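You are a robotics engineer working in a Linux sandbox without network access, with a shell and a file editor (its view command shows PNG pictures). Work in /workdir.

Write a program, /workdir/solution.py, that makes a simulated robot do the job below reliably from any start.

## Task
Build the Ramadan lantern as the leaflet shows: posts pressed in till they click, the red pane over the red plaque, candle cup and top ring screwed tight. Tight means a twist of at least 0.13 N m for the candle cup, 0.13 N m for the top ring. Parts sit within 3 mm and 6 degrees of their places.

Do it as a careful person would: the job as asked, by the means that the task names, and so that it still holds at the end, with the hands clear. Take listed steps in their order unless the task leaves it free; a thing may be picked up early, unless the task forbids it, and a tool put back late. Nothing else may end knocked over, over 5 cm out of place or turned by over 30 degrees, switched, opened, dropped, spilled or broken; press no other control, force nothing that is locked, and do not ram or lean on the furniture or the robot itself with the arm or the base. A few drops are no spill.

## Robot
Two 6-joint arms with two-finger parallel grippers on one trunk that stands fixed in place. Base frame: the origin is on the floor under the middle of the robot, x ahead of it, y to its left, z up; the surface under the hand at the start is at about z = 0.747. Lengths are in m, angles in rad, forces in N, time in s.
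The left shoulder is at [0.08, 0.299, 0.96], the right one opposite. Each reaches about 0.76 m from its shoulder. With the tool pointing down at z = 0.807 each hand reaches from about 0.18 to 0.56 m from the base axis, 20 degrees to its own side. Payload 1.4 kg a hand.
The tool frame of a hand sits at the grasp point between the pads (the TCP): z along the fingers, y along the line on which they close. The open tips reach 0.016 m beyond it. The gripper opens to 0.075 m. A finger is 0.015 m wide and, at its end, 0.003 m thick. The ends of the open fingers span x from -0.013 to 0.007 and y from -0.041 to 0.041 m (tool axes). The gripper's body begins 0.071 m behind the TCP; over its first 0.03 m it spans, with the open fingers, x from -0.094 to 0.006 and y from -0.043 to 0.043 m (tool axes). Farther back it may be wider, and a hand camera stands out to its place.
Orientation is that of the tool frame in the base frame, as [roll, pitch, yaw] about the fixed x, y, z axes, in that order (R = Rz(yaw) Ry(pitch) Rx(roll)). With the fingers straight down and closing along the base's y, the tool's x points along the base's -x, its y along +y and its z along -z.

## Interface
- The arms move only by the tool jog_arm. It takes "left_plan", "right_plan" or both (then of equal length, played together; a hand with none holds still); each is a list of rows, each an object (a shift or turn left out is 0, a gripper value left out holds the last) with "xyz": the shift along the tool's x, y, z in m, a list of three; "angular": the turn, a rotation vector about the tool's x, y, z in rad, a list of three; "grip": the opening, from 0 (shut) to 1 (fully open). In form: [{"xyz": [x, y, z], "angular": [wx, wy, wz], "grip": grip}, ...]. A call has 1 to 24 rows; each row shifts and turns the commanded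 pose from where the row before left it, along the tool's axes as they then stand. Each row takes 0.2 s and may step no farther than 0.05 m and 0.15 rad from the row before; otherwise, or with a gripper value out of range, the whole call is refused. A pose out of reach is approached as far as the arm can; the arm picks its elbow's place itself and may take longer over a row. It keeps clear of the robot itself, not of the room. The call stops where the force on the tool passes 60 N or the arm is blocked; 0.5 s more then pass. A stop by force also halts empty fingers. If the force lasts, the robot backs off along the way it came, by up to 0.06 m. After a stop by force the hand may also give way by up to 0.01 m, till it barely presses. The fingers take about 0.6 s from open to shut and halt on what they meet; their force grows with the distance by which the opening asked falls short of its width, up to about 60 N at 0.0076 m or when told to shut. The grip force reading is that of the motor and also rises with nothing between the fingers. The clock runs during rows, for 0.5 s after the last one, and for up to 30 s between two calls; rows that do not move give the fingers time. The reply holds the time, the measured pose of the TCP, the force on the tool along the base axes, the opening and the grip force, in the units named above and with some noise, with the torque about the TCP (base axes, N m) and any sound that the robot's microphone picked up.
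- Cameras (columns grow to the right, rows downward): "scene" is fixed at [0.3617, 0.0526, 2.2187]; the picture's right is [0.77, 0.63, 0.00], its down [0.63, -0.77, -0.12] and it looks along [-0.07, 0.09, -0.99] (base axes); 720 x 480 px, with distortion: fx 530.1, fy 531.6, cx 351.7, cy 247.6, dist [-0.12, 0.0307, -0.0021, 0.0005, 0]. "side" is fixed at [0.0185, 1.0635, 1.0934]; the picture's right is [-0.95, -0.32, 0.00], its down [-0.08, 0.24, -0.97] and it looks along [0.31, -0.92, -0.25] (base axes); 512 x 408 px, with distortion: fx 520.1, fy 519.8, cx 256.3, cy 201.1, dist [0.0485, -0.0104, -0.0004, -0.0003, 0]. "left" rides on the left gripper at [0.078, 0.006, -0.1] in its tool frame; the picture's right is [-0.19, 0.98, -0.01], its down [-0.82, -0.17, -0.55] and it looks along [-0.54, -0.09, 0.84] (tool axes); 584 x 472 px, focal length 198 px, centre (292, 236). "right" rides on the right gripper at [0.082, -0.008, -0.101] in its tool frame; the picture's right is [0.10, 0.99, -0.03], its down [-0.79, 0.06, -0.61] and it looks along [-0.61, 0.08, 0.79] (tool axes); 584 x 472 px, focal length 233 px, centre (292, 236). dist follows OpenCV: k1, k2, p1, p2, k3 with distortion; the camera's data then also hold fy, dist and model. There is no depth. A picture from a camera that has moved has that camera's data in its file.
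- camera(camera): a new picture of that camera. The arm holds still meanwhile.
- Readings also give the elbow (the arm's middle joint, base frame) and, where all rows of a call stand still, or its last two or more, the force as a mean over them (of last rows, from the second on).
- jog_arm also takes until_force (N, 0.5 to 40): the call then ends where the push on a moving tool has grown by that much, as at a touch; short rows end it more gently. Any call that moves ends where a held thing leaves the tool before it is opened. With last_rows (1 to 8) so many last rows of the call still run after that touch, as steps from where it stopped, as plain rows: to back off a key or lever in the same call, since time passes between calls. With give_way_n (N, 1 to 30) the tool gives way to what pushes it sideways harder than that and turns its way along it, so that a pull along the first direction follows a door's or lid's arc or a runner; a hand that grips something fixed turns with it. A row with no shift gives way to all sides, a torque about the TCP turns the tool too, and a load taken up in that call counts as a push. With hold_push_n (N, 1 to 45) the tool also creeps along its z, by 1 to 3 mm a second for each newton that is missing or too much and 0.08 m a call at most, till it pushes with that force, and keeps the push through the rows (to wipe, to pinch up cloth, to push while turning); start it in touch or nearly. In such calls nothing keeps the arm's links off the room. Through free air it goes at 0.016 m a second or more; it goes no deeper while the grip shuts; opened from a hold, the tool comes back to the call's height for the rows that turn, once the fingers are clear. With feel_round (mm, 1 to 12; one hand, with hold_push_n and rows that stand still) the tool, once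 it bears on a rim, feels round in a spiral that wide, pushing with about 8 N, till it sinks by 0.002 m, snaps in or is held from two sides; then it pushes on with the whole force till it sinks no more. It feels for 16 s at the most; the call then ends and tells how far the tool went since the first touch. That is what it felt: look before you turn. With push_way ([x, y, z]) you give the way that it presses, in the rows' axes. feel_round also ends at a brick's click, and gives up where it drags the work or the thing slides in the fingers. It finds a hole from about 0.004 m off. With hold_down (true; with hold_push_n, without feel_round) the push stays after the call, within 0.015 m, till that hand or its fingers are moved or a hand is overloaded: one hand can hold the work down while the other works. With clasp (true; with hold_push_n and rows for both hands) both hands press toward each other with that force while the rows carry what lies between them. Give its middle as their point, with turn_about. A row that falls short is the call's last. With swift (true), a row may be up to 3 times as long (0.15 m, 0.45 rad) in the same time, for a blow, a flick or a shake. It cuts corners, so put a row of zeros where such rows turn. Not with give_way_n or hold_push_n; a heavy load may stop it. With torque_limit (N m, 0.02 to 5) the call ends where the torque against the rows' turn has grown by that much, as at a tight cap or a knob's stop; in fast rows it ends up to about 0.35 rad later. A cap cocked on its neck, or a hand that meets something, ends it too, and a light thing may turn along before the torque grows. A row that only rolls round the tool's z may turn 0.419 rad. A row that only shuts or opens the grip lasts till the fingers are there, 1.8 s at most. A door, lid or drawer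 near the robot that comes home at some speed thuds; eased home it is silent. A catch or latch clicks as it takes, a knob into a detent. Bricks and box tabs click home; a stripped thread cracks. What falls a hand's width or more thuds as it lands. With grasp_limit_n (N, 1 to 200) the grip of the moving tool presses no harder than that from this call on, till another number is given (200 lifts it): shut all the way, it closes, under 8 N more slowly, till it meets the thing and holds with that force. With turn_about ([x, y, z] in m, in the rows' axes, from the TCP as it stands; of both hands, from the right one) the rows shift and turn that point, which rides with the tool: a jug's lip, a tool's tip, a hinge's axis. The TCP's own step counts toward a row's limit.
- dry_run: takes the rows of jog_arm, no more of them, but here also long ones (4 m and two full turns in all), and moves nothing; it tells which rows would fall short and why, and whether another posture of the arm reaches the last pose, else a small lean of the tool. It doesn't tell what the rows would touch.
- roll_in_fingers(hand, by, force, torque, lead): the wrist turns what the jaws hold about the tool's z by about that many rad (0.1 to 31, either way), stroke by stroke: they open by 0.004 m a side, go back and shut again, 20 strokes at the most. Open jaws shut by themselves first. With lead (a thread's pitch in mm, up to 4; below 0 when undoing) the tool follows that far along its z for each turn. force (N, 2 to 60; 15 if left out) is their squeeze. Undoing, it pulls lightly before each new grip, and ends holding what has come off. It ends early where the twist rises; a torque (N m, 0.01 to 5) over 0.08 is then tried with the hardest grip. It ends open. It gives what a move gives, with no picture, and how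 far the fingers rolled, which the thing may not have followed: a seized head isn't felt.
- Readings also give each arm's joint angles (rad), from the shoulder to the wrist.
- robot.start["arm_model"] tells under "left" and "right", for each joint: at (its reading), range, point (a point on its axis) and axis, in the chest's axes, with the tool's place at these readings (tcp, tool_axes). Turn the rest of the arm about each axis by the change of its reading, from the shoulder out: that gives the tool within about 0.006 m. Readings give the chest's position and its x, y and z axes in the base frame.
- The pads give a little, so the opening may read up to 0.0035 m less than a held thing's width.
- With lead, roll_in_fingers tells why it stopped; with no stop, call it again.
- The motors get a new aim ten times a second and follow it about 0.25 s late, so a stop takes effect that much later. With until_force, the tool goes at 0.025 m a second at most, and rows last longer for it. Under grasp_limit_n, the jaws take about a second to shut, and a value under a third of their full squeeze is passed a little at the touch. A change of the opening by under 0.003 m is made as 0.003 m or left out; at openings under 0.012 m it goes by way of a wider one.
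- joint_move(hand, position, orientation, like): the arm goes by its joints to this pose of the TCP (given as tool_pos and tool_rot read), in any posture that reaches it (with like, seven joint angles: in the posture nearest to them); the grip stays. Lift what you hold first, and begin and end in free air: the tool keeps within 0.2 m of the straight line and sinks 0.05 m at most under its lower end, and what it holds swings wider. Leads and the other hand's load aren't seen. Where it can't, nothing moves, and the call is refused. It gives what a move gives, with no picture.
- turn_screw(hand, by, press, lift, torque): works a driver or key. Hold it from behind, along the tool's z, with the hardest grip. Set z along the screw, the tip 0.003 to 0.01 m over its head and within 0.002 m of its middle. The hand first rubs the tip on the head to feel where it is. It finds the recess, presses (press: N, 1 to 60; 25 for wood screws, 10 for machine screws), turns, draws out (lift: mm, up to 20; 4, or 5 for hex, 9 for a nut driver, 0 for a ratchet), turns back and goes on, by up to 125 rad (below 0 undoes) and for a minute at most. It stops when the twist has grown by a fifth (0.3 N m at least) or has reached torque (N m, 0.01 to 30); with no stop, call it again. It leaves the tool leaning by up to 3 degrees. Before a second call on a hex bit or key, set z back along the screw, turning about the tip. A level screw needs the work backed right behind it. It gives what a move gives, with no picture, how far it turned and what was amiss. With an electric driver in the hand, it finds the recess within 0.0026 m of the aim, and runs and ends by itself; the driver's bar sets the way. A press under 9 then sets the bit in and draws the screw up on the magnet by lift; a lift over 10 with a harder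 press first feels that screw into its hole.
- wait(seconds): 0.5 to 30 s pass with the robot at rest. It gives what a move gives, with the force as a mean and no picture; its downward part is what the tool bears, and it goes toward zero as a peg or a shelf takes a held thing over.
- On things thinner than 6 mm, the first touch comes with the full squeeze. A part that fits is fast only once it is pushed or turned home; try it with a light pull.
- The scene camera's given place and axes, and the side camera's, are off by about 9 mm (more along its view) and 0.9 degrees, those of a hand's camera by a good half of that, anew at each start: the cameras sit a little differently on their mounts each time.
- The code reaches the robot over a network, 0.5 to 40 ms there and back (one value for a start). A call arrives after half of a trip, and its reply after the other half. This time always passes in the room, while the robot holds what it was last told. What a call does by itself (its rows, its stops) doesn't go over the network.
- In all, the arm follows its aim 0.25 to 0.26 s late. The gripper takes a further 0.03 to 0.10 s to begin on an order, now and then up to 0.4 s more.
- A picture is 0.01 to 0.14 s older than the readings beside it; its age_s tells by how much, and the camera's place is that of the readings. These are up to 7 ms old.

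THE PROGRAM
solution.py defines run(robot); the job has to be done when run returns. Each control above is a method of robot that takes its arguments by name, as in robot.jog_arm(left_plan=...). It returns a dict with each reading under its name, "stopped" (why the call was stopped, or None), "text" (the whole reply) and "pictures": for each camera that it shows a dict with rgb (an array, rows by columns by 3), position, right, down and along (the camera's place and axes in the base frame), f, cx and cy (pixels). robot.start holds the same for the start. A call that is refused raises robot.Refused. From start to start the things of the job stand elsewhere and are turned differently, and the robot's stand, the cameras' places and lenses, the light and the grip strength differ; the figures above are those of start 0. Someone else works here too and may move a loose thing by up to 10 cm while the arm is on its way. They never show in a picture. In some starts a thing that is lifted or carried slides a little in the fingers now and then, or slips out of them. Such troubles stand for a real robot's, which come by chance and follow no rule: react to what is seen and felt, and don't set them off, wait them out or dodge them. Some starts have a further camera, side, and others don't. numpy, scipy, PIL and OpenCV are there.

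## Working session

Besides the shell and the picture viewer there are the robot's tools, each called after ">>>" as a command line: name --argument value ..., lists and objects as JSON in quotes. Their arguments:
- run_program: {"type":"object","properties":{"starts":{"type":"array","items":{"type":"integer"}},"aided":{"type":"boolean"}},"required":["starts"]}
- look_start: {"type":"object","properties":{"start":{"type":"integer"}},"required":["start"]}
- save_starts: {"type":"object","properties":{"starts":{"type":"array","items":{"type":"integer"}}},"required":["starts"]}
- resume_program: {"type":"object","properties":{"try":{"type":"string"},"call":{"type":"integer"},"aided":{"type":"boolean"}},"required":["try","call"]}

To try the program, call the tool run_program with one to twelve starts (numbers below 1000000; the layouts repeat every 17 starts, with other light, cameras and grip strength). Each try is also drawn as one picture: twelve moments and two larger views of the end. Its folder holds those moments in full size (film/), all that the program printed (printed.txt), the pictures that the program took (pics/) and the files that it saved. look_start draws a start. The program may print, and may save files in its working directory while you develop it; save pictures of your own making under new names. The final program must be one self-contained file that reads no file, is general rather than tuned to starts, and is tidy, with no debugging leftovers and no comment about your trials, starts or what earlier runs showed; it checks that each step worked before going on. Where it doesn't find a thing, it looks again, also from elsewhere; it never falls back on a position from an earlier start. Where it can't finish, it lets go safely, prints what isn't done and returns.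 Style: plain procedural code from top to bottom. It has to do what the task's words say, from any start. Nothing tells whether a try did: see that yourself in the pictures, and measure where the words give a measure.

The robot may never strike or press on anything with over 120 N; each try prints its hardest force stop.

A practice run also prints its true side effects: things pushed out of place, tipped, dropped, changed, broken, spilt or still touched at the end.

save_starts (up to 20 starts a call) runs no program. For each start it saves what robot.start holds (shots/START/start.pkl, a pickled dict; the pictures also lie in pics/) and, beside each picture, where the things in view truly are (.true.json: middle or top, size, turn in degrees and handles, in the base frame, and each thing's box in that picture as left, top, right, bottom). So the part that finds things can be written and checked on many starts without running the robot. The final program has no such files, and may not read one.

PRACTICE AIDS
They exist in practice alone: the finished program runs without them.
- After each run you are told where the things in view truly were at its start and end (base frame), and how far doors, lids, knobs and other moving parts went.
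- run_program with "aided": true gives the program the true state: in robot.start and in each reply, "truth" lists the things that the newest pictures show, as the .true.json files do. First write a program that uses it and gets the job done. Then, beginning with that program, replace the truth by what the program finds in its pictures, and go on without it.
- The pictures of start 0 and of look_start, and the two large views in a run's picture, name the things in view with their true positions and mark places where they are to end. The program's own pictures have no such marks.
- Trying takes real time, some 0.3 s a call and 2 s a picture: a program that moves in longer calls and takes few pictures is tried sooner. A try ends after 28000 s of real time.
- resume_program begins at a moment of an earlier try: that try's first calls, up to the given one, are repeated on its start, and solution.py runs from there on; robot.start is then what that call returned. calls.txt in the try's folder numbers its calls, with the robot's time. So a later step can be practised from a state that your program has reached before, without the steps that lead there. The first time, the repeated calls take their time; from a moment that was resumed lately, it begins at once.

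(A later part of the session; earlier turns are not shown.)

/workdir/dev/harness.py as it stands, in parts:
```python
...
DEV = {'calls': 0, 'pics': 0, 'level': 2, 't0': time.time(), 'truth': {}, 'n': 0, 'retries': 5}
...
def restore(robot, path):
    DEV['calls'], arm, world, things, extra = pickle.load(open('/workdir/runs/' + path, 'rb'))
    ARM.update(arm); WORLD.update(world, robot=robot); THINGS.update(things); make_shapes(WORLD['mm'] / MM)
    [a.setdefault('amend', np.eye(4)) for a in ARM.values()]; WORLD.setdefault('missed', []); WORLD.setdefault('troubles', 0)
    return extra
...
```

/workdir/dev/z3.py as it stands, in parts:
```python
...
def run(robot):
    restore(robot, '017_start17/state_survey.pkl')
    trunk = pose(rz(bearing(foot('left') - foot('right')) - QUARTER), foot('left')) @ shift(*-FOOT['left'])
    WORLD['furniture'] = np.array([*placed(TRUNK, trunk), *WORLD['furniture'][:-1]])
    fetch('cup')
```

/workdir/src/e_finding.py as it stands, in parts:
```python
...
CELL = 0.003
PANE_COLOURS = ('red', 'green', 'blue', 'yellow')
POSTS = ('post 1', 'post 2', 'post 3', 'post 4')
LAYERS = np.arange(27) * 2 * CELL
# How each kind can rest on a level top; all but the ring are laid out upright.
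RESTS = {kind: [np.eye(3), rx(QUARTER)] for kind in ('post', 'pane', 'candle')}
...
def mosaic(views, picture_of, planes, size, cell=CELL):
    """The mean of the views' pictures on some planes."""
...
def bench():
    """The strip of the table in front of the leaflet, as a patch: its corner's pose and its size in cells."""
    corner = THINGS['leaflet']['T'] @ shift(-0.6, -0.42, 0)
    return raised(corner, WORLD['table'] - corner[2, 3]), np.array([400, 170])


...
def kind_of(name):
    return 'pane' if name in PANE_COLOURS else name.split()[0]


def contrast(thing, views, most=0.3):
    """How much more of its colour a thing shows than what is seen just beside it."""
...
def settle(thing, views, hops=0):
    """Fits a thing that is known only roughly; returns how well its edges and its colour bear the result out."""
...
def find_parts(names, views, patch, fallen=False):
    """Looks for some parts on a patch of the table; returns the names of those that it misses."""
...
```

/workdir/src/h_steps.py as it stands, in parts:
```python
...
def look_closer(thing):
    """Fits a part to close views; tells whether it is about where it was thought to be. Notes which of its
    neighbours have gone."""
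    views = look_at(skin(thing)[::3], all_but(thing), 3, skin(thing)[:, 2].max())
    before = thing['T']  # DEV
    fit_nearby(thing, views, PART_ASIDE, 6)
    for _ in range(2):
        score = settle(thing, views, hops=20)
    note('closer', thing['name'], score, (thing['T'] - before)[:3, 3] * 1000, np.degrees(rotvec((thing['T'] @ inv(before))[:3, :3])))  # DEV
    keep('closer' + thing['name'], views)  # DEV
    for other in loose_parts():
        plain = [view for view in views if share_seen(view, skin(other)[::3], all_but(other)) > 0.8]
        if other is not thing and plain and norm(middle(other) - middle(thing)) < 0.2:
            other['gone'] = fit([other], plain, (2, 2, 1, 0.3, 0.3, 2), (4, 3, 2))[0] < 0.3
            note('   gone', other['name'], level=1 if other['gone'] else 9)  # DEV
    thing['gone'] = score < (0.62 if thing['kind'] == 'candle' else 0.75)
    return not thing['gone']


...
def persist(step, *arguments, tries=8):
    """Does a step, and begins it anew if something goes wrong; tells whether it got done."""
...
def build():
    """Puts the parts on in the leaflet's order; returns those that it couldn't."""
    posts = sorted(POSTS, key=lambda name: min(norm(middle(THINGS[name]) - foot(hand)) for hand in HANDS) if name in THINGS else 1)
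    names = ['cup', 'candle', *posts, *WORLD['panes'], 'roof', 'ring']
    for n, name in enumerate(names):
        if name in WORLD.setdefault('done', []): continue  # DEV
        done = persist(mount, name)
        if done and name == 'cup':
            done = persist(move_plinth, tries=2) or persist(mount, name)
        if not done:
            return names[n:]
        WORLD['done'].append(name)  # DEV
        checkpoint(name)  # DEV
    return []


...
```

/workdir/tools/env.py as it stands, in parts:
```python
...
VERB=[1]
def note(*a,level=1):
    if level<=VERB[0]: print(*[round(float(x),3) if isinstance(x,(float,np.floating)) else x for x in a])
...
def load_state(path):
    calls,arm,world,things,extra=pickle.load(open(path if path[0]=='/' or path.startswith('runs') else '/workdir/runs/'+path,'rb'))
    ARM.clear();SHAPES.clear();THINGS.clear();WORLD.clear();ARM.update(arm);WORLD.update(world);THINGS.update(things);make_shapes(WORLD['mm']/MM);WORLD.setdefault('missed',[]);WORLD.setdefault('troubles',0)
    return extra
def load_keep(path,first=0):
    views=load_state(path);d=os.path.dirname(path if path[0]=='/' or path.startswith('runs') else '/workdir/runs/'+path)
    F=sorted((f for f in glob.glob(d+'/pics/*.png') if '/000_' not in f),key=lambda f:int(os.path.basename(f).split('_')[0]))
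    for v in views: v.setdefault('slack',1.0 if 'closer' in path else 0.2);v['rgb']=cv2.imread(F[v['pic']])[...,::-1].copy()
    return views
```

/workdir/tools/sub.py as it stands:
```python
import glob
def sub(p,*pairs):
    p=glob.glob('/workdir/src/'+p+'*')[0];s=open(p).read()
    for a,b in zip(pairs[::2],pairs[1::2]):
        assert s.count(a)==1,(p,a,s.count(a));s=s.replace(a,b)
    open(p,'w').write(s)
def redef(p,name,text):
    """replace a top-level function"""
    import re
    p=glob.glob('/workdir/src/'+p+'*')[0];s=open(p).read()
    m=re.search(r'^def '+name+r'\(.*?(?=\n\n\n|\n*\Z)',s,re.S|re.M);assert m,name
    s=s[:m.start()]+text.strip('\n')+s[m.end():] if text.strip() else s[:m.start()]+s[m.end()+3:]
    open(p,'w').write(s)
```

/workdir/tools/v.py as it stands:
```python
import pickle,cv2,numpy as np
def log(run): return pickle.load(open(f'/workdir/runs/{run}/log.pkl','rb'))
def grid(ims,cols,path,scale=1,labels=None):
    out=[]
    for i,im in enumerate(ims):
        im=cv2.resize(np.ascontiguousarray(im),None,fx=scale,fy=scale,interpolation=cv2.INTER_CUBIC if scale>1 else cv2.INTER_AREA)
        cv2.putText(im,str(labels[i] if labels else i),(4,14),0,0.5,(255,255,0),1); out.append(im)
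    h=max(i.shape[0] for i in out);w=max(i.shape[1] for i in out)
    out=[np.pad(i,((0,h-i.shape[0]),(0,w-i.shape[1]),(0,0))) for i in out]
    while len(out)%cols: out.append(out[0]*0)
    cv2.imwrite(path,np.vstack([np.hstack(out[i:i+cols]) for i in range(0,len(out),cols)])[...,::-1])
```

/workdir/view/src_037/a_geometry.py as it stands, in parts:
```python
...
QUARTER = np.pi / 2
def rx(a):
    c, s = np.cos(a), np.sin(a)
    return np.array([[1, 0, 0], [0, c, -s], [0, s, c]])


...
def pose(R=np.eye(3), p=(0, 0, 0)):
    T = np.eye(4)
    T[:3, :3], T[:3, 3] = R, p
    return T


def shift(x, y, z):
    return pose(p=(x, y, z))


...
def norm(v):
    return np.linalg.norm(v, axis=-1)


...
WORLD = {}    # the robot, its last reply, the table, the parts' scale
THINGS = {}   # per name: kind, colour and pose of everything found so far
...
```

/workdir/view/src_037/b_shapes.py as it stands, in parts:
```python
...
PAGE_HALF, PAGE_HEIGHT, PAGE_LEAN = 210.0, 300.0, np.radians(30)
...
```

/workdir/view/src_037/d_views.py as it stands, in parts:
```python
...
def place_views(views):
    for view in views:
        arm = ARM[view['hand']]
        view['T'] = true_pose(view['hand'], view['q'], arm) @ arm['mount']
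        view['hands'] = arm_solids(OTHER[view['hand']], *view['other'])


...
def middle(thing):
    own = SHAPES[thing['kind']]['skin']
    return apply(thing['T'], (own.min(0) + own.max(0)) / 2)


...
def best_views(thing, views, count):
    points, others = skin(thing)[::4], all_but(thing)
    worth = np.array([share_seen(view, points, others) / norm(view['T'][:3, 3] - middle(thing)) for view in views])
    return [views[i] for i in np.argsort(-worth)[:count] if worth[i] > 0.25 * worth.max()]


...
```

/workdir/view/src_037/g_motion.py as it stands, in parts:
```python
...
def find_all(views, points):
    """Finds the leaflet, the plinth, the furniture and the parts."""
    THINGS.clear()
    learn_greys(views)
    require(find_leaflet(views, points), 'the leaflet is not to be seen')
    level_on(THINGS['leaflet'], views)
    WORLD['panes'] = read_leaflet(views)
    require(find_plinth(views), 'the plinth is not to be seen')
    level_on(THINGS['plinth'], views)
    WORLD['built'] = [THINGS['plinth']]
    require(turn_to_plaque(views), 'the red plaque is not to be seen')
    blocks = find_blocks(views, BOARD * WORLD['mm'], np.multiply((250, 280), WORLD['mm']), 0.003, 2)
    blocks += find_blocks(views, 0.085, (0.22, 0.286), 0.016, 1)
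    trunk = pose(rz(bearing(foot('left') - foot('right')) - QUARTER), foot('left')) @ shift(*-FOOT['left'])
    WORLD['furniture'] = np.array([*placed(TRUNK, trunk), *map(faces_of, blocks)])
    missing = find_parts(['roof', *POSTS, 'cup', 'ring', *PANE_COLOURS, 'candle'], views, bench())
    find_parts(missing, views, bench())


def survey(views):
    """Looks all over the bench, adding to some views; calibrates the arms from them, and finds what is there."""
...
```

View /workdir/view/a.png

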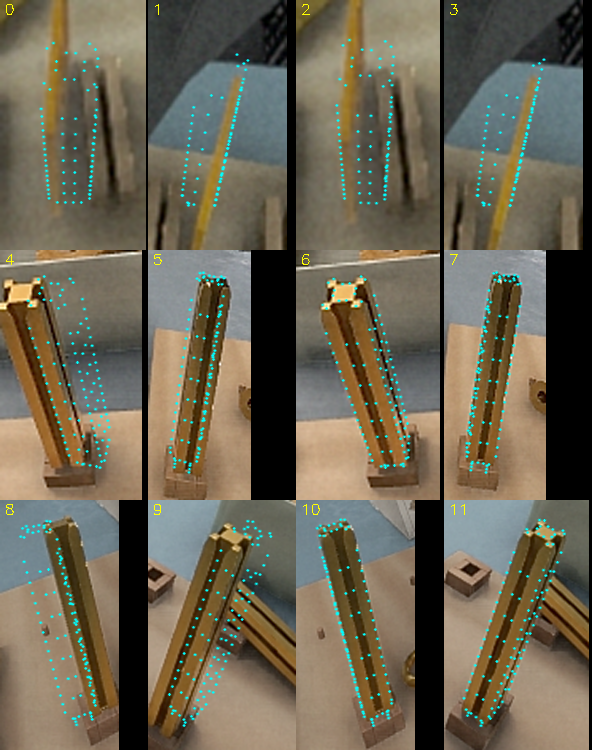

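```bash
cd /workdir && cat tools/det.py; ls runs/*/keep_*survey.pkl | wc -l; cat src/d_views.py
```

```text
exec(open('/workdir/tools/env.py').read())
VERB[0]=int(os.environ.get('V',0))
for s in map(int,sys.argv[1:]):
    views,th,P=load_cal(s);t=time.time();find_all(views,P)
    miss=[n for n in ['roof', *POSTS, 'cup', 'ring', *PANE_COLOURS, 'candle'] if n not in THINGS]
    names=[n for n in THINGS if n.split()[0] in th and n!='leaflet'];A=np.array([middle(THINGS[n]) for n in names]);W=np.eye(4)
    for it in range(4):
        TT=[min(th[n.split()[0]],key=lambda t:norm(apply(W,a)-t['centre'])) for n,a in zip(names,A)];B=np.array([t['centre'] for t in TT])
        w=norm(apply(W,A)-B)<[0.05,0.02,0.01,0.006][it];a,b=A[w].mean(0),B[w].mean(0)
        R=Rotation.align_vectors(np.r_[B[w]-b,[UP*9]],np.r_[A[w]-a,[UP*9]])[0].as_matrix();W=pose(R,b-R@a)
    out=[]
    for n,a,tt in zip(names,A,TT):
        k=THINGS[n]['kind'];dy=np.degrees(wrap(bearing((W@THINGS[n]['T'])[:3,0])-np.radians(tt['yaw']),2*np.pi/SYMMETRY[k])) if SYMMETRY[k] else 0
        e=(apply(W,a)-tt['centre'])*1000
        out.append(f"{n[:2]} {THINGS[n]['score']*100:.0f}"+(f"[{e[0]:.0f} {e[1]:.0f} {e[2]:.0f} y{dy:.0f}]" if np.abs(e).max()>2 or abs(dy)>3 else ''))
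    print(s,round(time.time()-t),len(WORLD['furniture'])-4,f"s {WORLD['mm']*1000/(th['plinth'][0]['size'][0]/0.132):.3f}",miss,' '.join(out),flush=True)
    pickle.dump((ARM,WORLD,THINGS,W),open(f'view/cal/d{s}.pkl','wb'))
36
# ---------------------------------------------------------------- views

def project(view, points):
    Y = (np.asarray(points) - view['T'][:3, 3]) @ view['T'][:3, :3]
    return Y[..., :2] / np.maximum(Y[..., 2:], 1e-4) * view['f'] + CENTRE


def rays(view, pixels):
    return unit(np.c_[(pixels - CENTRE) / view['f'], np.ones(len(pixels))] @ view['T'][:3, :3].T)


def sample(picture, pixels, way=cv2.INTER_CUBIC):
    return cv2.remap(picture, np.clip(pixels, -9, 999).astype(np.float32), None, way)


def place_views(views):
    for view in views:
        arm = ARM[view['hand']]
        view['T'] = true_pose(view['hand'], view['q'], arm) @ arm['mount']
        view['hands'] = arm_solids(OTHER[view['hand']], *view['other'])


def beside_gripper(view, margin):
    """A mask of the pixels that the camera's own hand leaves free."""
    mask = np.ones(SIZE[::-1], np.uint8)
    lens = {'T': ARM[view['hand']]['mount'], 'f': view['f']}
    for corners in gripper(view['hand'], view['width'])['solids'][:7]:
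        hull = cv2.convexHull(project(lens, np.maximum(corners, [-1, -1, -0.13])).round().astype(np.int32))
        cv2.fillConvexPoly(mask, hull, 0)
        cv2.polylines(mask, [hull], True, 0, 2 * margin)
    return mask


def in_frame(pixels, margin):
    return np.all((pixels > margin) & (pixels < SIZE - 1 - margin), axis=-1)


def in_the_way(view, others):
    """The solids that may hide something in a view: both hands, the furniture and the other things."""
    hand = placed(gripper(view['hand'], view['width'])['faces'], view['T'] @ inv(ARM[view['hand']]['mount']))
    return np.vstack([np.vstack([hand[:7], view['hands']]) - [0, 0, 0, 1.5 * MM],
                      WORLD['furniture'] + [0, 0, 0, 4 * MM], solids_of(others)])


def share_seen(view, points, others):
    seen = in_frame(project(view, points), 6)
    return (seen & ~hidden(points, view['T'][:3, 3], in_the_way(view, others))).mean() if seen.any() else 0.0


def skin(thing):
    return apply(thing['T'], SHAPES[thing['kind']]['skin'])


def middle(thing):
    own = SHAPES[thing['kind']]['skin']
    return apply(thing['T'], (own.min(0) + own.max(0)) / 2)


def all_but(*things):
    return [thing for thing in THINGS.values() if not any(thing is other for other in things)]


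def best_views(thing, views, count):
    points, others = skin(thing)[::4], all_but(thing)
    worth = np.array([share_seen(view, points, others) / norm(view['T'][:3, 3] - middle(thing)) for view in views])
    return [views[i] for i in np.argsort(-worth)[:count] if worth[i] > 0.25 * worth.max()]


# ---------------------------------------------------------------- fitting shapes to edges

UNITS = np.repeat([MM, np.pi / 180], 3)


def edges_near(view, things, reach, blockers):
    """Looks across each visible mark for an edge: the marks' places, their offsets in pixels, the edges'
    strength, and how the offsets change with the marks' places and with a shift of the picture.
    Very near marks are measured in coarser pixels."""
    eye, marks = view['T'][:3, 3], []
    for thing in things:
        own = outline(thing['kind'], apply(inv(thing['T']), eye))
        marks.append(np.c_[apply(thing['T'], own[:, :3]), own[:, 3:] @ thing['T'][:3, :3].T])
    marks = np.vstack(marks)
    marks = marks[in_frame(project(view, marks[:, :3]), reach + 3) & ~hidden(marks[:, :3], eye, solids_of(things))]
    marks = marks[~hidden(marks[:, :3], eye, blockers)]
    if len(marks) < 4:
        return None
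    points, pixels = marks[:, :3], project(view, marks[:, :3])
    along = unit(project(view, points + 1e-4 * marks[:, 3:]) - pixels)
    across, steps = along[:, ::-1] * [-1, 1], np.arange(-reach - 1, reach + 1.01, 0.5)
    depth = ((points - eye) @ view['T'][:3, 2])[:, None]
    zoom = np.maximum(1, 0.11 / depth)
    cuts = pixels[:, None] + steps[:, None] * (zoom * across)[:, None]
    light = np.array([sample(view['rgb'], cuts + k * (zoom * along)[:, None]) + 4.0 for k in (-1, 0, 1)]) ** 2.2
    rows = 7.3 * light / light.mean((0, 2), keepdims=True) ** 0.773
    profile = rows.mean(0)
    slope = norm(profile[:, 2:] - profile[:, :-2])
    clean = slope[:, 1:-1] - norm(rows[2] - rows[0])[:, 2:-2] / 2
    peak = (slope[:, 1:-1] >= slope[:, :-2]) & (slope[:, 1:-1] > slope[:, 2:])
    i, k = np.arange(len(points)), (peak * np.clip(clean, 0, 25) * np.exp(-0.7 * (steps[2:-2] / reach) ** 2)).argmax(1)
    a, b, c = slope[i, k], slope[i, k + 1], slope[i, k + 2]
    offset = steps[k + 2] + 0.25 * np.clip((a - c) / np.minimum(a - 2 * b + c, -1e-6), -1, 1)
    by_place = np.c_[across * view['f'], -(across * (pixels - CENTRE)).sum(1)] @ view['T'][:3, :3].T
    return points, offset, peak[i, k] * np.clip((clean[i, k] - 2.5) / 8, 0, 1), by_place / depth / zoom, across / zoom


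def fit(things, views, spread, reaches=(3, 2, 1.5), frame=None, growth=1e-6):
    """Moves some things together till their edges meet those in the views. The spread tells how far they may
    shift (mm) and turn (degrees) along the frame's axes. Returns the share of their edges that was met, and
    how much larger than their shapes they seem."""
    frame = pose(p=middle(things[0])) if frame is None else frame
    spread = np.r_[spread * UNITS, growth, [v['slack'] for v in views for _ in 'xy']]
    views, blockers = [dict(view) for view in views], [in_the_way(view, all_but(*things)) for view in views]
    moved, size = np.zeros(len(spread)), len(spread)
    for reach in reaches:
        J, offsets, weights = [np.zeros((0, size))], [], []
        for n, view in enumerate(views):
            seen = edges_near(view, things, reach, blockers[n])
            if seen:
                points, offset, strength, by_place, across = seen
                arm, by_place = apply(inv(frame), points), by_place @ frame[:3, :3]
                J.append(np.zeros((len(points), size)))
                J[-1][:, :7] = np.c_[by_place, np.cross(arm, by_place), (arm * by_place).sum(1)]
                J[-1][:, 7 + 2 * n:9 + 2 * n] = across
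                offsets.extend(offset)
                weights.extend(strength)
        J, offsets, weights, step = np.vstack(J), np.array(offsets), np.array(weights), np.zeros(size)
        for scale in reach * np.array([1, 0.6, 0.4, 0.3, 0.3]):
            trust = weights / (1 + ((offsets - J @ step) / (1.5 * scale)) ** 2) ** 2 / 0.6 ** 2
            step = np.linalg.solve((J.T * trust) @ J + np.diag(spread ** -2.0),
                                   J.T @ (trust * offsets) - moved / spread ** 2)
        moved += step * (np.arange(size) != 6)
        for view, (x, y) in zip(views, step[7:].reshape(-1, 2)):
            view['T'] = view['T'] @ pose(rotmat([y / view['f'], -x / view['f'], 0]))
        for thing in things:
            thing['T'] = frame @ nudge(step) @ inv(frame) @ thing['T']
        frame = frame @ shift(*step[:3])
    return (weights * (np.abs(offsets - J @ step) < 0.7)).sum() / (len(weights) + 10), step[6]


def move_to(things, T):
    """Moves some things together, so that the first gets a pose."""
    motion = T @ inv(things[0]['T'])
    for thing in things:
        thing['T'] = motion @ thing['T']
        thing['T'][:3, :3] = rotmat(rotvec(thing['T'][:3, :3]))


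def fit_from(starts, things, views, spread, reaches=(6, 4, 3, 2, 1.5), frame=None, enough=2.0, bonus=lambda: 0, hops=0):
    """Fits some things from several poses of the first in turn, then from random hops off the best, till the best
    fit, with its bonus, is good enough, and keeps that."""
    best, rng = (-np.inf, None), np.random.default_rng(WORLD['troubles'])
    for tries in range(len(starts) + hops):
        move_to(things, starts[tries] if tries < len(starts) else best[1])
        if tries >= len(starts):
            pivot = pose(p=middle(things[0])) if frame is None else frame
            move_to(things, pivot @ nudge(rng.normal(0, spread) * UNITS * rng.uniform(0.3, 1.2)) @ inv(pivot) @ best[1])
        score = fit(things, views, spread, reaches, frame)[0] + bonus()
        best = max(best, (score, things[0]['T']), key=lambda pair: pair[0])
        if best[0] > enough - 0.012 * min(tries, 10):
            break
    move_to(things, best[1])
    WORLD['fits'] = tries  # DEV
    return best[0]
```

```bash
cd /workdir && python3 - <<'E'
import sys;sys.path.insert(0,'/workdir/tools')
from sub import *
sub('e_',"""LAYERS = np.arange(27) * 2 * CELL
""","""PARTS = ('roof', *POSTS, *PANE_COLOURS, 'candle', 'cup', 'ring')
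LAYERS = np.arange(27) * 2 * CELL
""")
redef('e_','search','''def doubtful(name, score):
    """Whether a fit's score is one that another thing, such as a wooden holder, could get too."""
    return score < (0.62 if name == 'candle' else 0.75)


def search(name, views, places):
    """Tries a part at some places in turn, and notes the one where it fits best."""
    best = 0.58
    for tries, T in enumerate(places):
        thing = {'name': name, 'kind': kind_of(name), 'T': T}
        score = settle(thing, views)
        note('   try', name, middle(thing) * 1000, score, contrast(thing, best_views(thing, views, 8)), level=2)  # DEV
        thing['score'] = score  # DEV
        if score > best:
            best, THINGS[name] = score, {**thing, 'gone': doubtful(name, score)}
        if name in THINGS and not doubtful(name, best - 0.15 + 0.025 * tries) or tries > 10:
            break
''')
sub('h_',"""    thing['gone'] = score < (0.62 if thing['kind'] == 'candle' else 0.75)
""","""    thing['gone'] = doubtful(thing['name'], score)
""",
"""    \"\"\"Puts the parts on in the leaflet's order; returns those that it couldn't.\"\"\"
""","""    \"\"\"Puts the parts on in the leaflet's order; returns those that it couldn't.\"\"\"
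    for name in PARTS:
        if WORLD.get('done'): break  # DEV
        if name not in THINGS or THINGS[name]['gone']:
            persist(locate, name, tries=1)
""")
sub('g_',"""    missing = find_parts(['roof', *POSTS, 'cup', 'ring', *PANE_COLOURS, 'candle'], views, bench())
    find_parts(missing, views, bench())
""","""    find_parts(PARTS, views, bench())
    find_parts([name for name in PARTS if name not in THINGS or THINGS[name]['gone']], views, bench())
""")
E
grep -n "gone" src/*.py
cat > tools/det2.py <<'E'
exec(open('/workdir/tools/env.py').read())
VERB[0]=int(os.environ.get('V',0))
for d in sys.argv[1:]:
    true={}
    for n in PARTS:
        F=sorted(glob.glob(f"{d}/keep_*closer{n.replace(' ','')}.pkl"))
        for f in F:
            load_state(f)
            if not THINGS[n].get('gone') or len(F)==1 or 1: true.setdefault(n.split()[0],[]).append(middle(THINGS[n]))
    views=load_keep(glob.glob(d+'/keep_*survey.pkl')[0]);load_state(d+'/state_survey.pkl');place_views(views)
    old={n:THINGS.pop(n,None) for n in PARTS};t=time.time()
    find_parts(PARTS, views, bench())
    find_parts([name for name in PARTS if name not in THINGS or THINGS[name]['gone']], views, bench())
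    def rep(T):
        out=[]
        for n in PARTS:
            if not T.get(n): out.append(n+' MISSING');continue
            e=min([norm(middle(T[n])-p) for p in true.get(n.split()[0],[])] or [np.nan])*1000
            if not e<15 or T[n]['score']<0.78: out.append(f"{n} {T[n]['score']:.2f} e{e:.0f}")
        return out
    print(d[5:],round(time.time()-t),'old',rep(old),'new',rep(THINGS),flush=True)
E
(timeout 570 python3 tools/det2.py runs/036_start* > /tmp/o0 2>&1 & timeout 570 python3 tools/det2.py runs/037_start* > /tmp/o1 2>&1; wait); cat /tmp/o0 /tmp/o1
```

```text
src/e_finding.py:272:            best, THINGS[name] = score, {**thing, 'gone': doubtful(name, score)}
src/g_motion.py:192:    find_parts([name for name in PARTS if name not in THINGS or THINGS[name]['gone']], views, bench())
src/h_steps.py:53:    neighbours have gone."""
src/h_steps.py:64:            other['gone'] = fit([other], plain, (2, 2, 1, 0.3, 0.3, 2), (4, 3, 2))[0] < 0.3
src/h_steps.py:65:            note('   gone', other['name'], level=1 if other['gone'] else 9)  # DEV
src/h_steps.py:66:    thing['gone'] = doubtful(thing['name'], score)
src/h_steps.py:67:    return not thing['gone']
src/h_steps.py:103:    built[0]['gone'] = score < SEEN or not (turn_to_plaque(views) or built[0]['T'][:3, 0] @ before[:3, 0] > 0.9)
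src/h_steps.py:104:    if built[0]['gone']:
src/h_steps.py:106:    require(not built[0]['gone'], 'the lantern or its plaque is not to be seen')
src/h_steps.py:125:    plinth['gone'] = np.mean(scores) < SEEN
src/h_steps.py:126:    if plinth['gone']:
src/h_steps.py:128:    require(not plinth['gone'], 'the lantern is not where it was')
src/h_steps.py:377:        if other.get('gone'):
src/h_steps.py:539:            if WORLD['built'] and THINGS['plinth'].get('gone'):
src/h_steps.py:571:        if name not in THINGS or THINGS[name]['gone']:
036_start51 71 old ['post 4 0.68 e13'] new ['post 4 0.68 e13']
036_start52 43 old [] new []
036_start53 45 old ['ring 0.77 e25'] new []
036_start55 41 old [] new []
036_start56 44 old [] new []
036_start57 44 old ['post 4 0.88 e17'] new ['post 3 0.88 e17']
036_start58 41 old [] new []
036_start59 80 old ['post 3 0.76 e5', 'ring 0.73 e3'] new ['post 4 0.76 e5', 'ring 0.73 e3']
036_start60 40 old ['roof 1.01 enan', 'red 1.04 enan', 'green 0.99 enan', 'blue 1.06 enan', 'ring 1.09 enan'] new ['roof 1.01 enan', 'red 1.04 enan', 'green 0.99 enan', 'blue 1.06 enan', 'ring 1.09 enan']
036_start61 43 old [] new []
036_start62 42 old [] new []
037_start63 53 old [] new []
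037_start64 47 old [] new []
037_start65 44 old [] new []
037_start66 64 old ['post 4 0.72 e19', 'candle MISSING'] new ['post 4 0.71 e6', 'candle MISSING']
037_start67 66 old ['red 0.72 e1', 'green MISSING'] new ['red 0.72 e1', 'green MISSING']
037_start68 47 old [] new []
037_start69 47 old ['post 4 0.76 e10'] new ['post 4 0.76 e10']
037_start70 46 old ['ring 0.81 e27'] new []
037_start72 41 old [] new []
037_start77 42 old [] new ['ring 1.13 e424']
```

```bash
cd /workdir && ls -t dev | head -5; cat dev/$(ls -t dev | grep '^z' | head -1); cat tools/mk.py; sed -n '/^def run(robot)/,$p' solution.py | tail -n +6
```

```text
z10.py
harness.py
z9.py
z8.py
z7.py

def run(robot):
    wake(robot); DEV['level'] = 3; arm = ARM['left']; rng = np.random.default_rng(0)
    for elbow in (2.0, 1.4, 0.8):
        res = {}
        for rep in range(4):
          q = np.array([0.3, 1.2 - elbow / 1.8, elbow, 0.5, 0.1, 0.2]) + rng.normal(0, 0.1, 6) * [1, 0.3, 0.3, 1, 2, 2]
          for gain in (0.25, 0.5, 0.8):
            T = true_pose('left', q, arm)
            arm.update(goal=T, lag=np.zeros(6))
            drive('left', [q + [0.1, -0.05, 0, 0, 0, 0], q], 1)
            T = raised(T, -0.02); glide('left', T, 0.008); row = []
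            for k in range(7):
                row.append(off_goal('left') * 1000)
                if k < 6:
                    arm['lag'] = arm['lag'] + gain * (joints_for('left', T, 0.0) - posture('left'))
                    glide('left', T)
            glide('left', raised(T, -0.005), MM); row.append(off_goal('left') * 1000)
            res.setdefault(gain, []).append(row)
        for gain, rows in res.items():
            r = np.array(rows)
            note(elbow, gain, 'xy', np.sqrt((r[..., :2] ** 2).sum(2).mean(0)), 'z', np.sqrt((r[..., 2] ** 2).mean(0)))
"""mk.py final | mk.py dev [experiment.py]"""
import sys,glob
src=''.join(open(f).read() for f in sorted(glob.glob('/workdir/src/*.py')))
if sys.argv[1]=='final':
    src=''.join(l for l in src.splitlines(True) if not l.rstrip().endswith('# DEV'))
else:
    src="import os\nos.environ['OPENBLAS_NUM_THREADS']='1'\n"+src+open('/workdir/dev/harness.py').read()
    if len(sys.argv)>2: src+=open(sys.argv[2]).read()
    src+='''
_run = run
def run(robot):
    import sys
    out = sys.stdout; sys.stdout = open('log.txt', 'w')
    try: _run(Proxy(robot))
    except Exception: print(traceback.format_exc())
    checkpoint('end'); sys.stdout.close(); sys.stdout = out
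    L = [l for l in open('log.txt') if not l.startswith('#') and not l.startswith('  ') and l.strip()]
    print('built', [t['name'] for t in WORLD['built']]); print(''.join(L)[-500:])
'''
open('/workdir/solution.py','w').write(src)
compile(src,'solution.py','exec')


import os, pickle, time, traceback
np.set_printoptions(precision=2, suppress=True, linewidth=220)
cv2.setNumThreads(1)
DEV = {'calls': 0, 'pics': 0, 'level': 2, 't0': time.time(), 'truth': {}, 'n': 0, 'retries': 5}
def short(n): return n.replace('lantern ', '').replace(' glass pane', '').replace('corner ', '').replace('candle cup', 'cup').replace('top ', '')
def note(*a, level=1):
    if level <= DEV['level']: print(f"#{DEV['calls']}", *[round(float(x), 3) if isinstance(x, (float, np.floating)) else x for x in a], flush=True)
class Proxy:
    def __init__(self, robot): self.robot = robot; self.start = robot.start; self.Refused = robot.Refused
    def __getattr__(self, name):
        def call(**kw):
            r = getattr(self.robot, name)(**kw); DEV['calls'] += 1; DEV['pics'] += name == 'camera'
            if name == 'camera' and r.get('truth'): DEV['truth'] = r['truth']
            extra = {k: v for k, v in r.items() if not k.startswith(('left_', 'right_', 'chest')) and 'allow a turn' not in k and k not in ('text', 'pictures', 'truth', 'time', 'arm_model') and v is not None}
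            if extra and name != 'camera': note('   >>', str(extra)[:400])
            return r
        return call
def tell(*names):
    note('   TRUE', [(short(t['name']), t['centre'], t.get('yaw'), t.get('tilt')) for t in DEV['truth'] if short(t['name']) in names])
def state():
    return (DEV['calls'], ARM, {k: v for k, v in WORLD.items() if k != 'robot'} | {'reply': {k: v for k, v in WORLD['reply'].items() if k != 'pictures'}}, THINGS)
def checkpoint(tag, extra=None):
    DEV['n'] = DEV['n'] + 1 if tag.startswith('trouble') else DEV['n'] if tag.startswith('over') else 0
    if DEV['n'] > DEV['retries']: raise KeyError('too many troubles')
    pickle.dump(state() + (extra,), open(f"state_{tag.replace(' ', '')}.pkl", 'wb'))
    note(f"== {tag}: sim {WORLD['reply']['time']:.0f}s real {time.time() - DEV['t0']:.0f}s cpu {time.process_time():.0f}s pics {DEV['pics']}")
def keep(tag, views):
    small = [{**v, 'rgb': None} for v in views]
    pickle.dump(state() + (small,), open(f"keep_{DEV['calls']:04d}_{tag.replace(' ', '')}.pkl", 'wb'))
_look = look
def look(hand):
    v = _look(hand); v['pic'] = DEV['pics'] - 1; return v
def restore(robot, path):
    DEV['calls'], arm, world, things, extra = pickle.load(open('/workdir/runs/' + path, 'rb'))
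    ARM.update(arm); WORLD.update(world, robot=robot); THINGS.update(things); make_shapes(WORLD['mm'] / MM)
    [a.setdefault('amend', np.eye(4)) for a in ARM.values()]; WORLD.setdefault('missed', []); WORLD.setdefault('troubles', 0)
    return extra
def brief(hand, *tag):
    r = WORLD['reply']
    note(*tag, 'F', np.array(r.get(hand + '_mean force', r[hand + '_force'])), 'M', r[hand + '_wrist_torque'], 'w', r[hand + '_width'])

_run = run
def run(robot):
    import sys
    out = sys.stdout; sys.stdout = open('log.txt', 'w')
    try: _run(Proxy(robot))
    except Exception: print(traceback.format_exc())
    checkpoint('end'); sys.stdout.close(); sys.stdout = out
    L = [l for l in open('log.txt') if not l.startswith('#') and not l.startswith('  ') and l.strip()]
    print('built', [t['name'] for t in WORLD['built']]); print(''.join(L)[-500:])
```

```bash
cd /workdir && cat > dev/z11.py <<'E'


def run(robot):
    path = {1463: '037_start77/state_roof.pkl', 848: '037_start79/state_trouble545.pkl'}
    restore(robot, path[min(path, key=lambda t: abs(t - robot.start['time']))]); WORLD['done'] = list(WORLD['done'])
    print(build()); persist(leave)
E
python3 tools/mk.py dev dev/z11.py
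```

```text
(no output)
```

>>> resume_program --try "037_start79" --call 545

```text
start 79: the program ran to its end; ended at 2182 s after 718 calls; force stops 0; side effects: none; picture: runs/038_start79/film.png
truly, at the start (base frame, m): lantern plinth middle [0.39, -0.067, 0.771], turned -1.0 degrees; lantern candle middle [0.429, -0.339, 0.8], turned -29.0 degrees; red glass pane middle [0.386, -0.414, 0.824], turned -77.0 degrees; blue glass pane middle [0.268, -0.394, 0.824], turned 89.0 degrees; yellow glass pane middle [0.35, -0.406, 0.824], turned 90.0 degrees; green glass pane middle [0.231, -0.405, 0.824], turned -90.0 degrees; lantern roof middle [0.292, -0.248, 0.813], turned -49.0 degrees; candle cup middle [0.441, 0.239, 0.784], turned 136.0 degrees; corner post middle [0.321, 0.396, 0.831], turned -94.0 degrees; corner post middle [0.315, 0.324, 0.831], turned -94.0 degrees; corner post middle [0.393, 0.391, 0.831], turned -94.0 degrees; corner post middle [0.365, 0.312, 0.83], turned 83.0 degrees; top ring middle [0.523, 0.362, 0.776], turned 72.0 degrees; pane board middle [0.349, -0.344, 0.772], turned -90.0 degrees; post board middle [0.426, 0.285, 0.768], turned -94.0 degrees; lantern leaflet middle [0.633, -0.12, 0.888], turned -96.0 degrees
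truly, at the end (base frame, m): lantern plinth middle [0.29, 0.041, 0.771], turned -76.0 degrees; lantern candle middle [0.291, 0.041, 0.825], turned -91.0 degrees; red glass pane middle [0.249, 0.03, 0.833], turned -75.0 degrees; blue glass pane middle [0.302, -0.001, 0.833], turned -166.0 degrees; yellow glass pane middle [0.333, 0.053, 0.833], turned -76.0 degrees; green glass pane middle [0.279, 0.083, 0.833], turned 14.0 degrees; lantern roof middle [0.291, 0.041, 0.927], turned 13.0 degrees; candle cup middle [0.291, 0.041, 0.794], turned 132.0 degrees; corner post middle [0.344, 0.01, 0.828], turned -165.0 degrees; corner post middle [0.26, -0.012, 0.828], turned -165.0 degrees; corner post middle [0.322, 0.094, 0.828], turned -165.0 degrees; corner post middle [0.238, 0.072, 0.828], turned 15.0 degrees; top ring middle [0.291, 0.041, 0.987], turned -118.0 degrees; pane board middle [0.349, -0.344, 0.772], turned -90.0 degrees; small yellow t-shirt middle [0.457, 0.584, 0.792], its own corners (two of the hem, then the upper outer ends) [[0.529, 0.521, 0.761], [0.351, 0.523, 0.765], [0.39, 0.588, 0.76], [0.479, 0.584, 0.76]], the middle of its top edge [0.395, 0.61, 0.761], 19% lying open; washing tub middle [0.464, 0.573, 0.797], turned -7.0 degrees
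built ['plinth', 'cup', 'candle', 'post 3', 'post 4', 'post 1', 'post 2', 'yellow', 'green', 'blue', 'red', 'roof', 'ring']
Trouble: no hand can take the post 2.
Trouble: no free way for the right arm.
Trouble: the red has slid in the jaws.
[]
```

>>> resume_program --try "037_start77" --call 878

```text
start 77: the program ran to its end; ended at 1991 s after 325 calls; force stops 0; side effects: none; picture: runs/039_start77/film.png
truly, at the start (base frame, m): lantern plinth middle [0.412, 0.341, 0.771], turned 133.0 degrees; lantern candle middle [0.676, 0.191, 0.799], turned -165.0 degrees; red glass pane middle [0.541, 0.019, 0.822], turned -71.0 degrees; blue glass pane middle [0.669, 0.079, 0.822], turned -81.0 degrees; yellow glass pane middle [0.612, 0.059, 0.822], turned 104.0 degrees; green glass pane middle [0.587, 0.059, 0.822], turned 113.0 degrees; lantern roof middle [0.553, 0.176, 0.812], turned -166.0 degrees; candle cup middle [0.232, 0.756, 0.784], turned 116.0 degrees; corner post middle [0.046, 0.61, 0.83], turned -48.0 degrees; corner post middle [0.094, 0.558, 0.83], turned 132.0 degrees; corner post middle [0.08, 0.644, 0.829], turned -52.0 degrees; corner post middle [0.145, 0.605, 0.83], turned 132.0 degrees; top ring middle [0.183, 0.582, 0.776], turned -158.0 degrees; post board middle [0.195, 0.61, 0.768], turned -48.0 degrees; small yellow t-shirt middle [0.006, 0.832, 0.793], its own corners (two of the hem, then the upper outer ends) [[0.1, 0.845, 0.762], [-0.017, 0.713, 0.765], [-0.041, 0.784, 0.761], [0.02, 0.848, 0.761]], the middle of its top edge [-0.053, 0.801, 0.762], 18% lying open; washing tub middle [0.019, 0.83, 0.801], turned 42.0 degrees
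truly, at the end (base frame, m): lantern plinth middle [0.354, 0.423, 0.771], turned 76.0 degrees; lantern candle middle [0.353, 0.423, 0.823], turned -132.0 degrees; red glass pane middle [0.394, 0.413, 0.831], turned 76.0 degrees; blue glass pane middle [0.363, 0.464, 0.831], turned -14.0 degrees; yellow glass pane middle [0.312, 0.434, 0.831], turned -104.0 degrees; green glass pane middle [0.343, 0.382, 0.831], turned 166.0 degrees; lantern roof middle [0.353, 0.423, 0.922], turned -105.0 degrees; candle cup middle [0.353, 0.423, 0.793], turned 71.0 degrees; corner post middle [0.404, 0.454, 0.827], turned -104.0 degrees; corner post middle [0.384, 0.372, 0.827], turned 77.0 degrees; corner post middle [0.322, 0.474, 0.827], turned -104.0 degrees; corner post middle [0.302, 0.393, 0.827], turned 76.0 degrees; top ring middle [0.353, 0.423, 0.98], turned 59.0 degrees; post board middle [0.195, 0.61, 0.768], turned -48.0 degrees; lantern leaflet middle [0.584, 0.562, 0.889], turned -49.0 degrees
built ['plinth', 'cup', 'candle', 'post 4', 'post 2', 'post 1', 'post 3', 'yellow', 'green', 'blue', 'red', 'roof', 'ring']
[]
```

```bash
cd /workdir && grep -v "   lantern\|TRUE\|   down\|   press\|on stud" runs/038_start79/log.txt | sed -n '1,/== post 2/p' | cut -c1-150; grep -A3 -B3 "red has slid" runs/038_start79/log.txt | cut -c1-150; grep "stroke" runs/038_start79/log.txt | tail -2 | cut -c1-200; grep "ring\|stroke" runs/039_start77/log.txt | grep -v "try ring.* 0\.[0-4]" | cut -c1-160 | sed -n '1,14p;$p'
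python3 - <<'E'
exec(open('/workdir/tools/env.py').read())
ims=[]
for d in ('runs/037_start79','runs/037_start77'):
    views=load_keep(glob.glob(d+'/keep_*survey.pkl')[0]);load_state(d+'/state_survey.pkl');place_views(views)
    leaflet=THINGS['leaflet'];page=leaflet['T']@pose(rx(QUARTER-PAGE_LEAN));v=best_views(leaflet,views,3)
    m=mosaic(v,lambda v:v['rgb'],[page@shift(-0.21,0,0)],np.array([600,430]),0.0007)[0]
    ims.append(np.clip(m.transpose(1,0,2)[::-1]*1.3,0,255).astype(np.uint8));print(WORLD['panes'])
grid(ims,2,'view/a.png')
E
```

```text
#552 closer post 2 0.878 [-1.84 -0.8   2.67] [-3.17  0.1  -3.11]
Trouble: no hand can take the post 2.
#552 == trouble552: sim 864s real 958s cpu 27s pics 3
#560 closer post 2 1.027 [-0.78  0.72 -0.51] [ 4.62 -0.52  3.58]
#560 option 11.281 left 85.519 [ 0.62  1.83 20.15]
#563 pregrasp 0.941 0.3 [ 0.93 -1.38 -1.95]
#568 gripped 0.017 F [0.01 0.2  1.04] M [0.0, -0.01, 0.0] w 0.02
#570 handover left [ 0.    0.   92.96] [ 0.26  0.   -0.97]
#578    held 1 0.87 [-0.16  1.48 -2.54] [1.1  0.2  0.18]
Trouble: no free way for the right arm.
#579 == trouble579: sim 972s real 1110s cpu 79s pics 10
#580 handover left [ 0.    0.   92.96] [ 0.26  0.   -0.97]
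#592    held 1 0.855 [ 0.09 -1.44  2.32] [ 0.01 -0.13 -0.1 ]
#603 gripped 0.017 F [-1.91 -1.42  1.68] M [0.02, -0.08, 0.05] w 0.016
#611 == overpost 2: sim 1064s real 1261s cpu 97s pics 14
#613    held 1 0.937 [ 0.7  -0.32 -2.11] [-0.08  0.35  0.13]
#620    held 0 0.893 [-0.06 -0.14 -0.38] [-0.11  0.26 -0.04]
#620    at [ 0.23 -1.99  4.68]
#626      home [-0.51 -1.44 -1.44] [1.8, 2.2, -1.0]
#628    tap [ 0.62 -1.17 -5.  ] F [1.  0.6 0.1] M [-0.01, 0.0, -0.02] w 0.016
#630    held 0 0.906 [ 0.07 -0.02  0.24] [ 0.04 -0.44 -0.03]
#630    seen [ 0.   -0.1  -4.29]
#634    >> {'heard': 'snap'}
#639 seated post 2 1.05 [-0.26 -0.56  0.15] [-0.3   0.04  1.82]
#639 == post 2: sim 1086s real 1304s cpu 101s pics 22
#824    lantern left 0 0.821 [-2.26 -0.13  0.66] [ 0.36 -0.14 -0.  ]
#824    lantern right 2 0.72 [ 1.3   0.67 -1.21] [-0.04  0.17 -0.01]
#824    held 1 0.845 [ 7.58 -0.17 -6.04] [ -0.11 -15.31   0.14]
Trouble: the red has slid in the jaws.
#824 == trouble824: sim 1414s real 1830s cpu 191s pics 68
#825    returns 5
#825 handover right [-27.17  -0.    91.93] [0.96 0.   0.28]
#1243 stroke left 1.571 [0.06, 0.06, 0.06, 0.04, 0.06] 0.034 [-0.6, -1.3, 14.3]
#1255 stroke left 1.571 [0.05, 0.09, 0.12, 0.83] 0.005 [1.0, -3.1, 14.0]
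#889 closer ring 0.573 [42.37 -2.86  8.08] [-16.13  -0.24 107.18]
#908 closer ring 0.679 [-5.19  6.58  9.51] [32.65  4.38 14.06]
#927 closer ring 0.652 [1.16 4.35 1.21] [ 29.44 -48.62  21.34]
#945 closer ring 0.619 [12.87 48.31 16.91] [  59.24   10.39 -145.76]
#965 closer ring 1.146 [ 0.8  -0.52  1.78] [ 0.33 -0.67 -0.4 ]
#982 == overring: sim 1741s real 2055s cpu 91s pics 41
#1002 seated ring 1.072 [-0.56 -0.49  4.26] [ -0.61   0.   156.46]
#1002 strokes left 2.8 0.25
#1021 stroke left 1.945 [0.07, 0.08, 0.06, 0.03, 0.04, 0.04] 0.005 [-2.3, -3.0, 5.8]
#1032 stroke left 1.571 [0.06, 0.04, 0.07, 0.05, 0.03] 0.033 [1.2, -1.3, 11.8]
#1044 stroke left 1.571 [0.08, 0.06, 0.07, 0.06, 0.04] 0.005 [-1.4, -1.4, 8.6]
#1055 stroke left 1.571 [0.09, 0.04, 0.01, 0.05, 0.05] 0.033 [0.3, 0.0, 10.9]
#1068 stroke left 1.571 [0.07, 0.05, 0.06, 0.04, 0.02] 0.005 [0.5, 0.0, 8.4]
#1079 stroke left 1.571 [0.08, 0.03, 0.08, 0.05, 0.1] 0.033 [-3.2, -1.4, 5.3]
#1200 == ring: sim 1987s real 2495s cpu 102s pics 67
('yellow', 'green', 'blue', 'red')
('yellow', 'green', 'blue', 'red')
```

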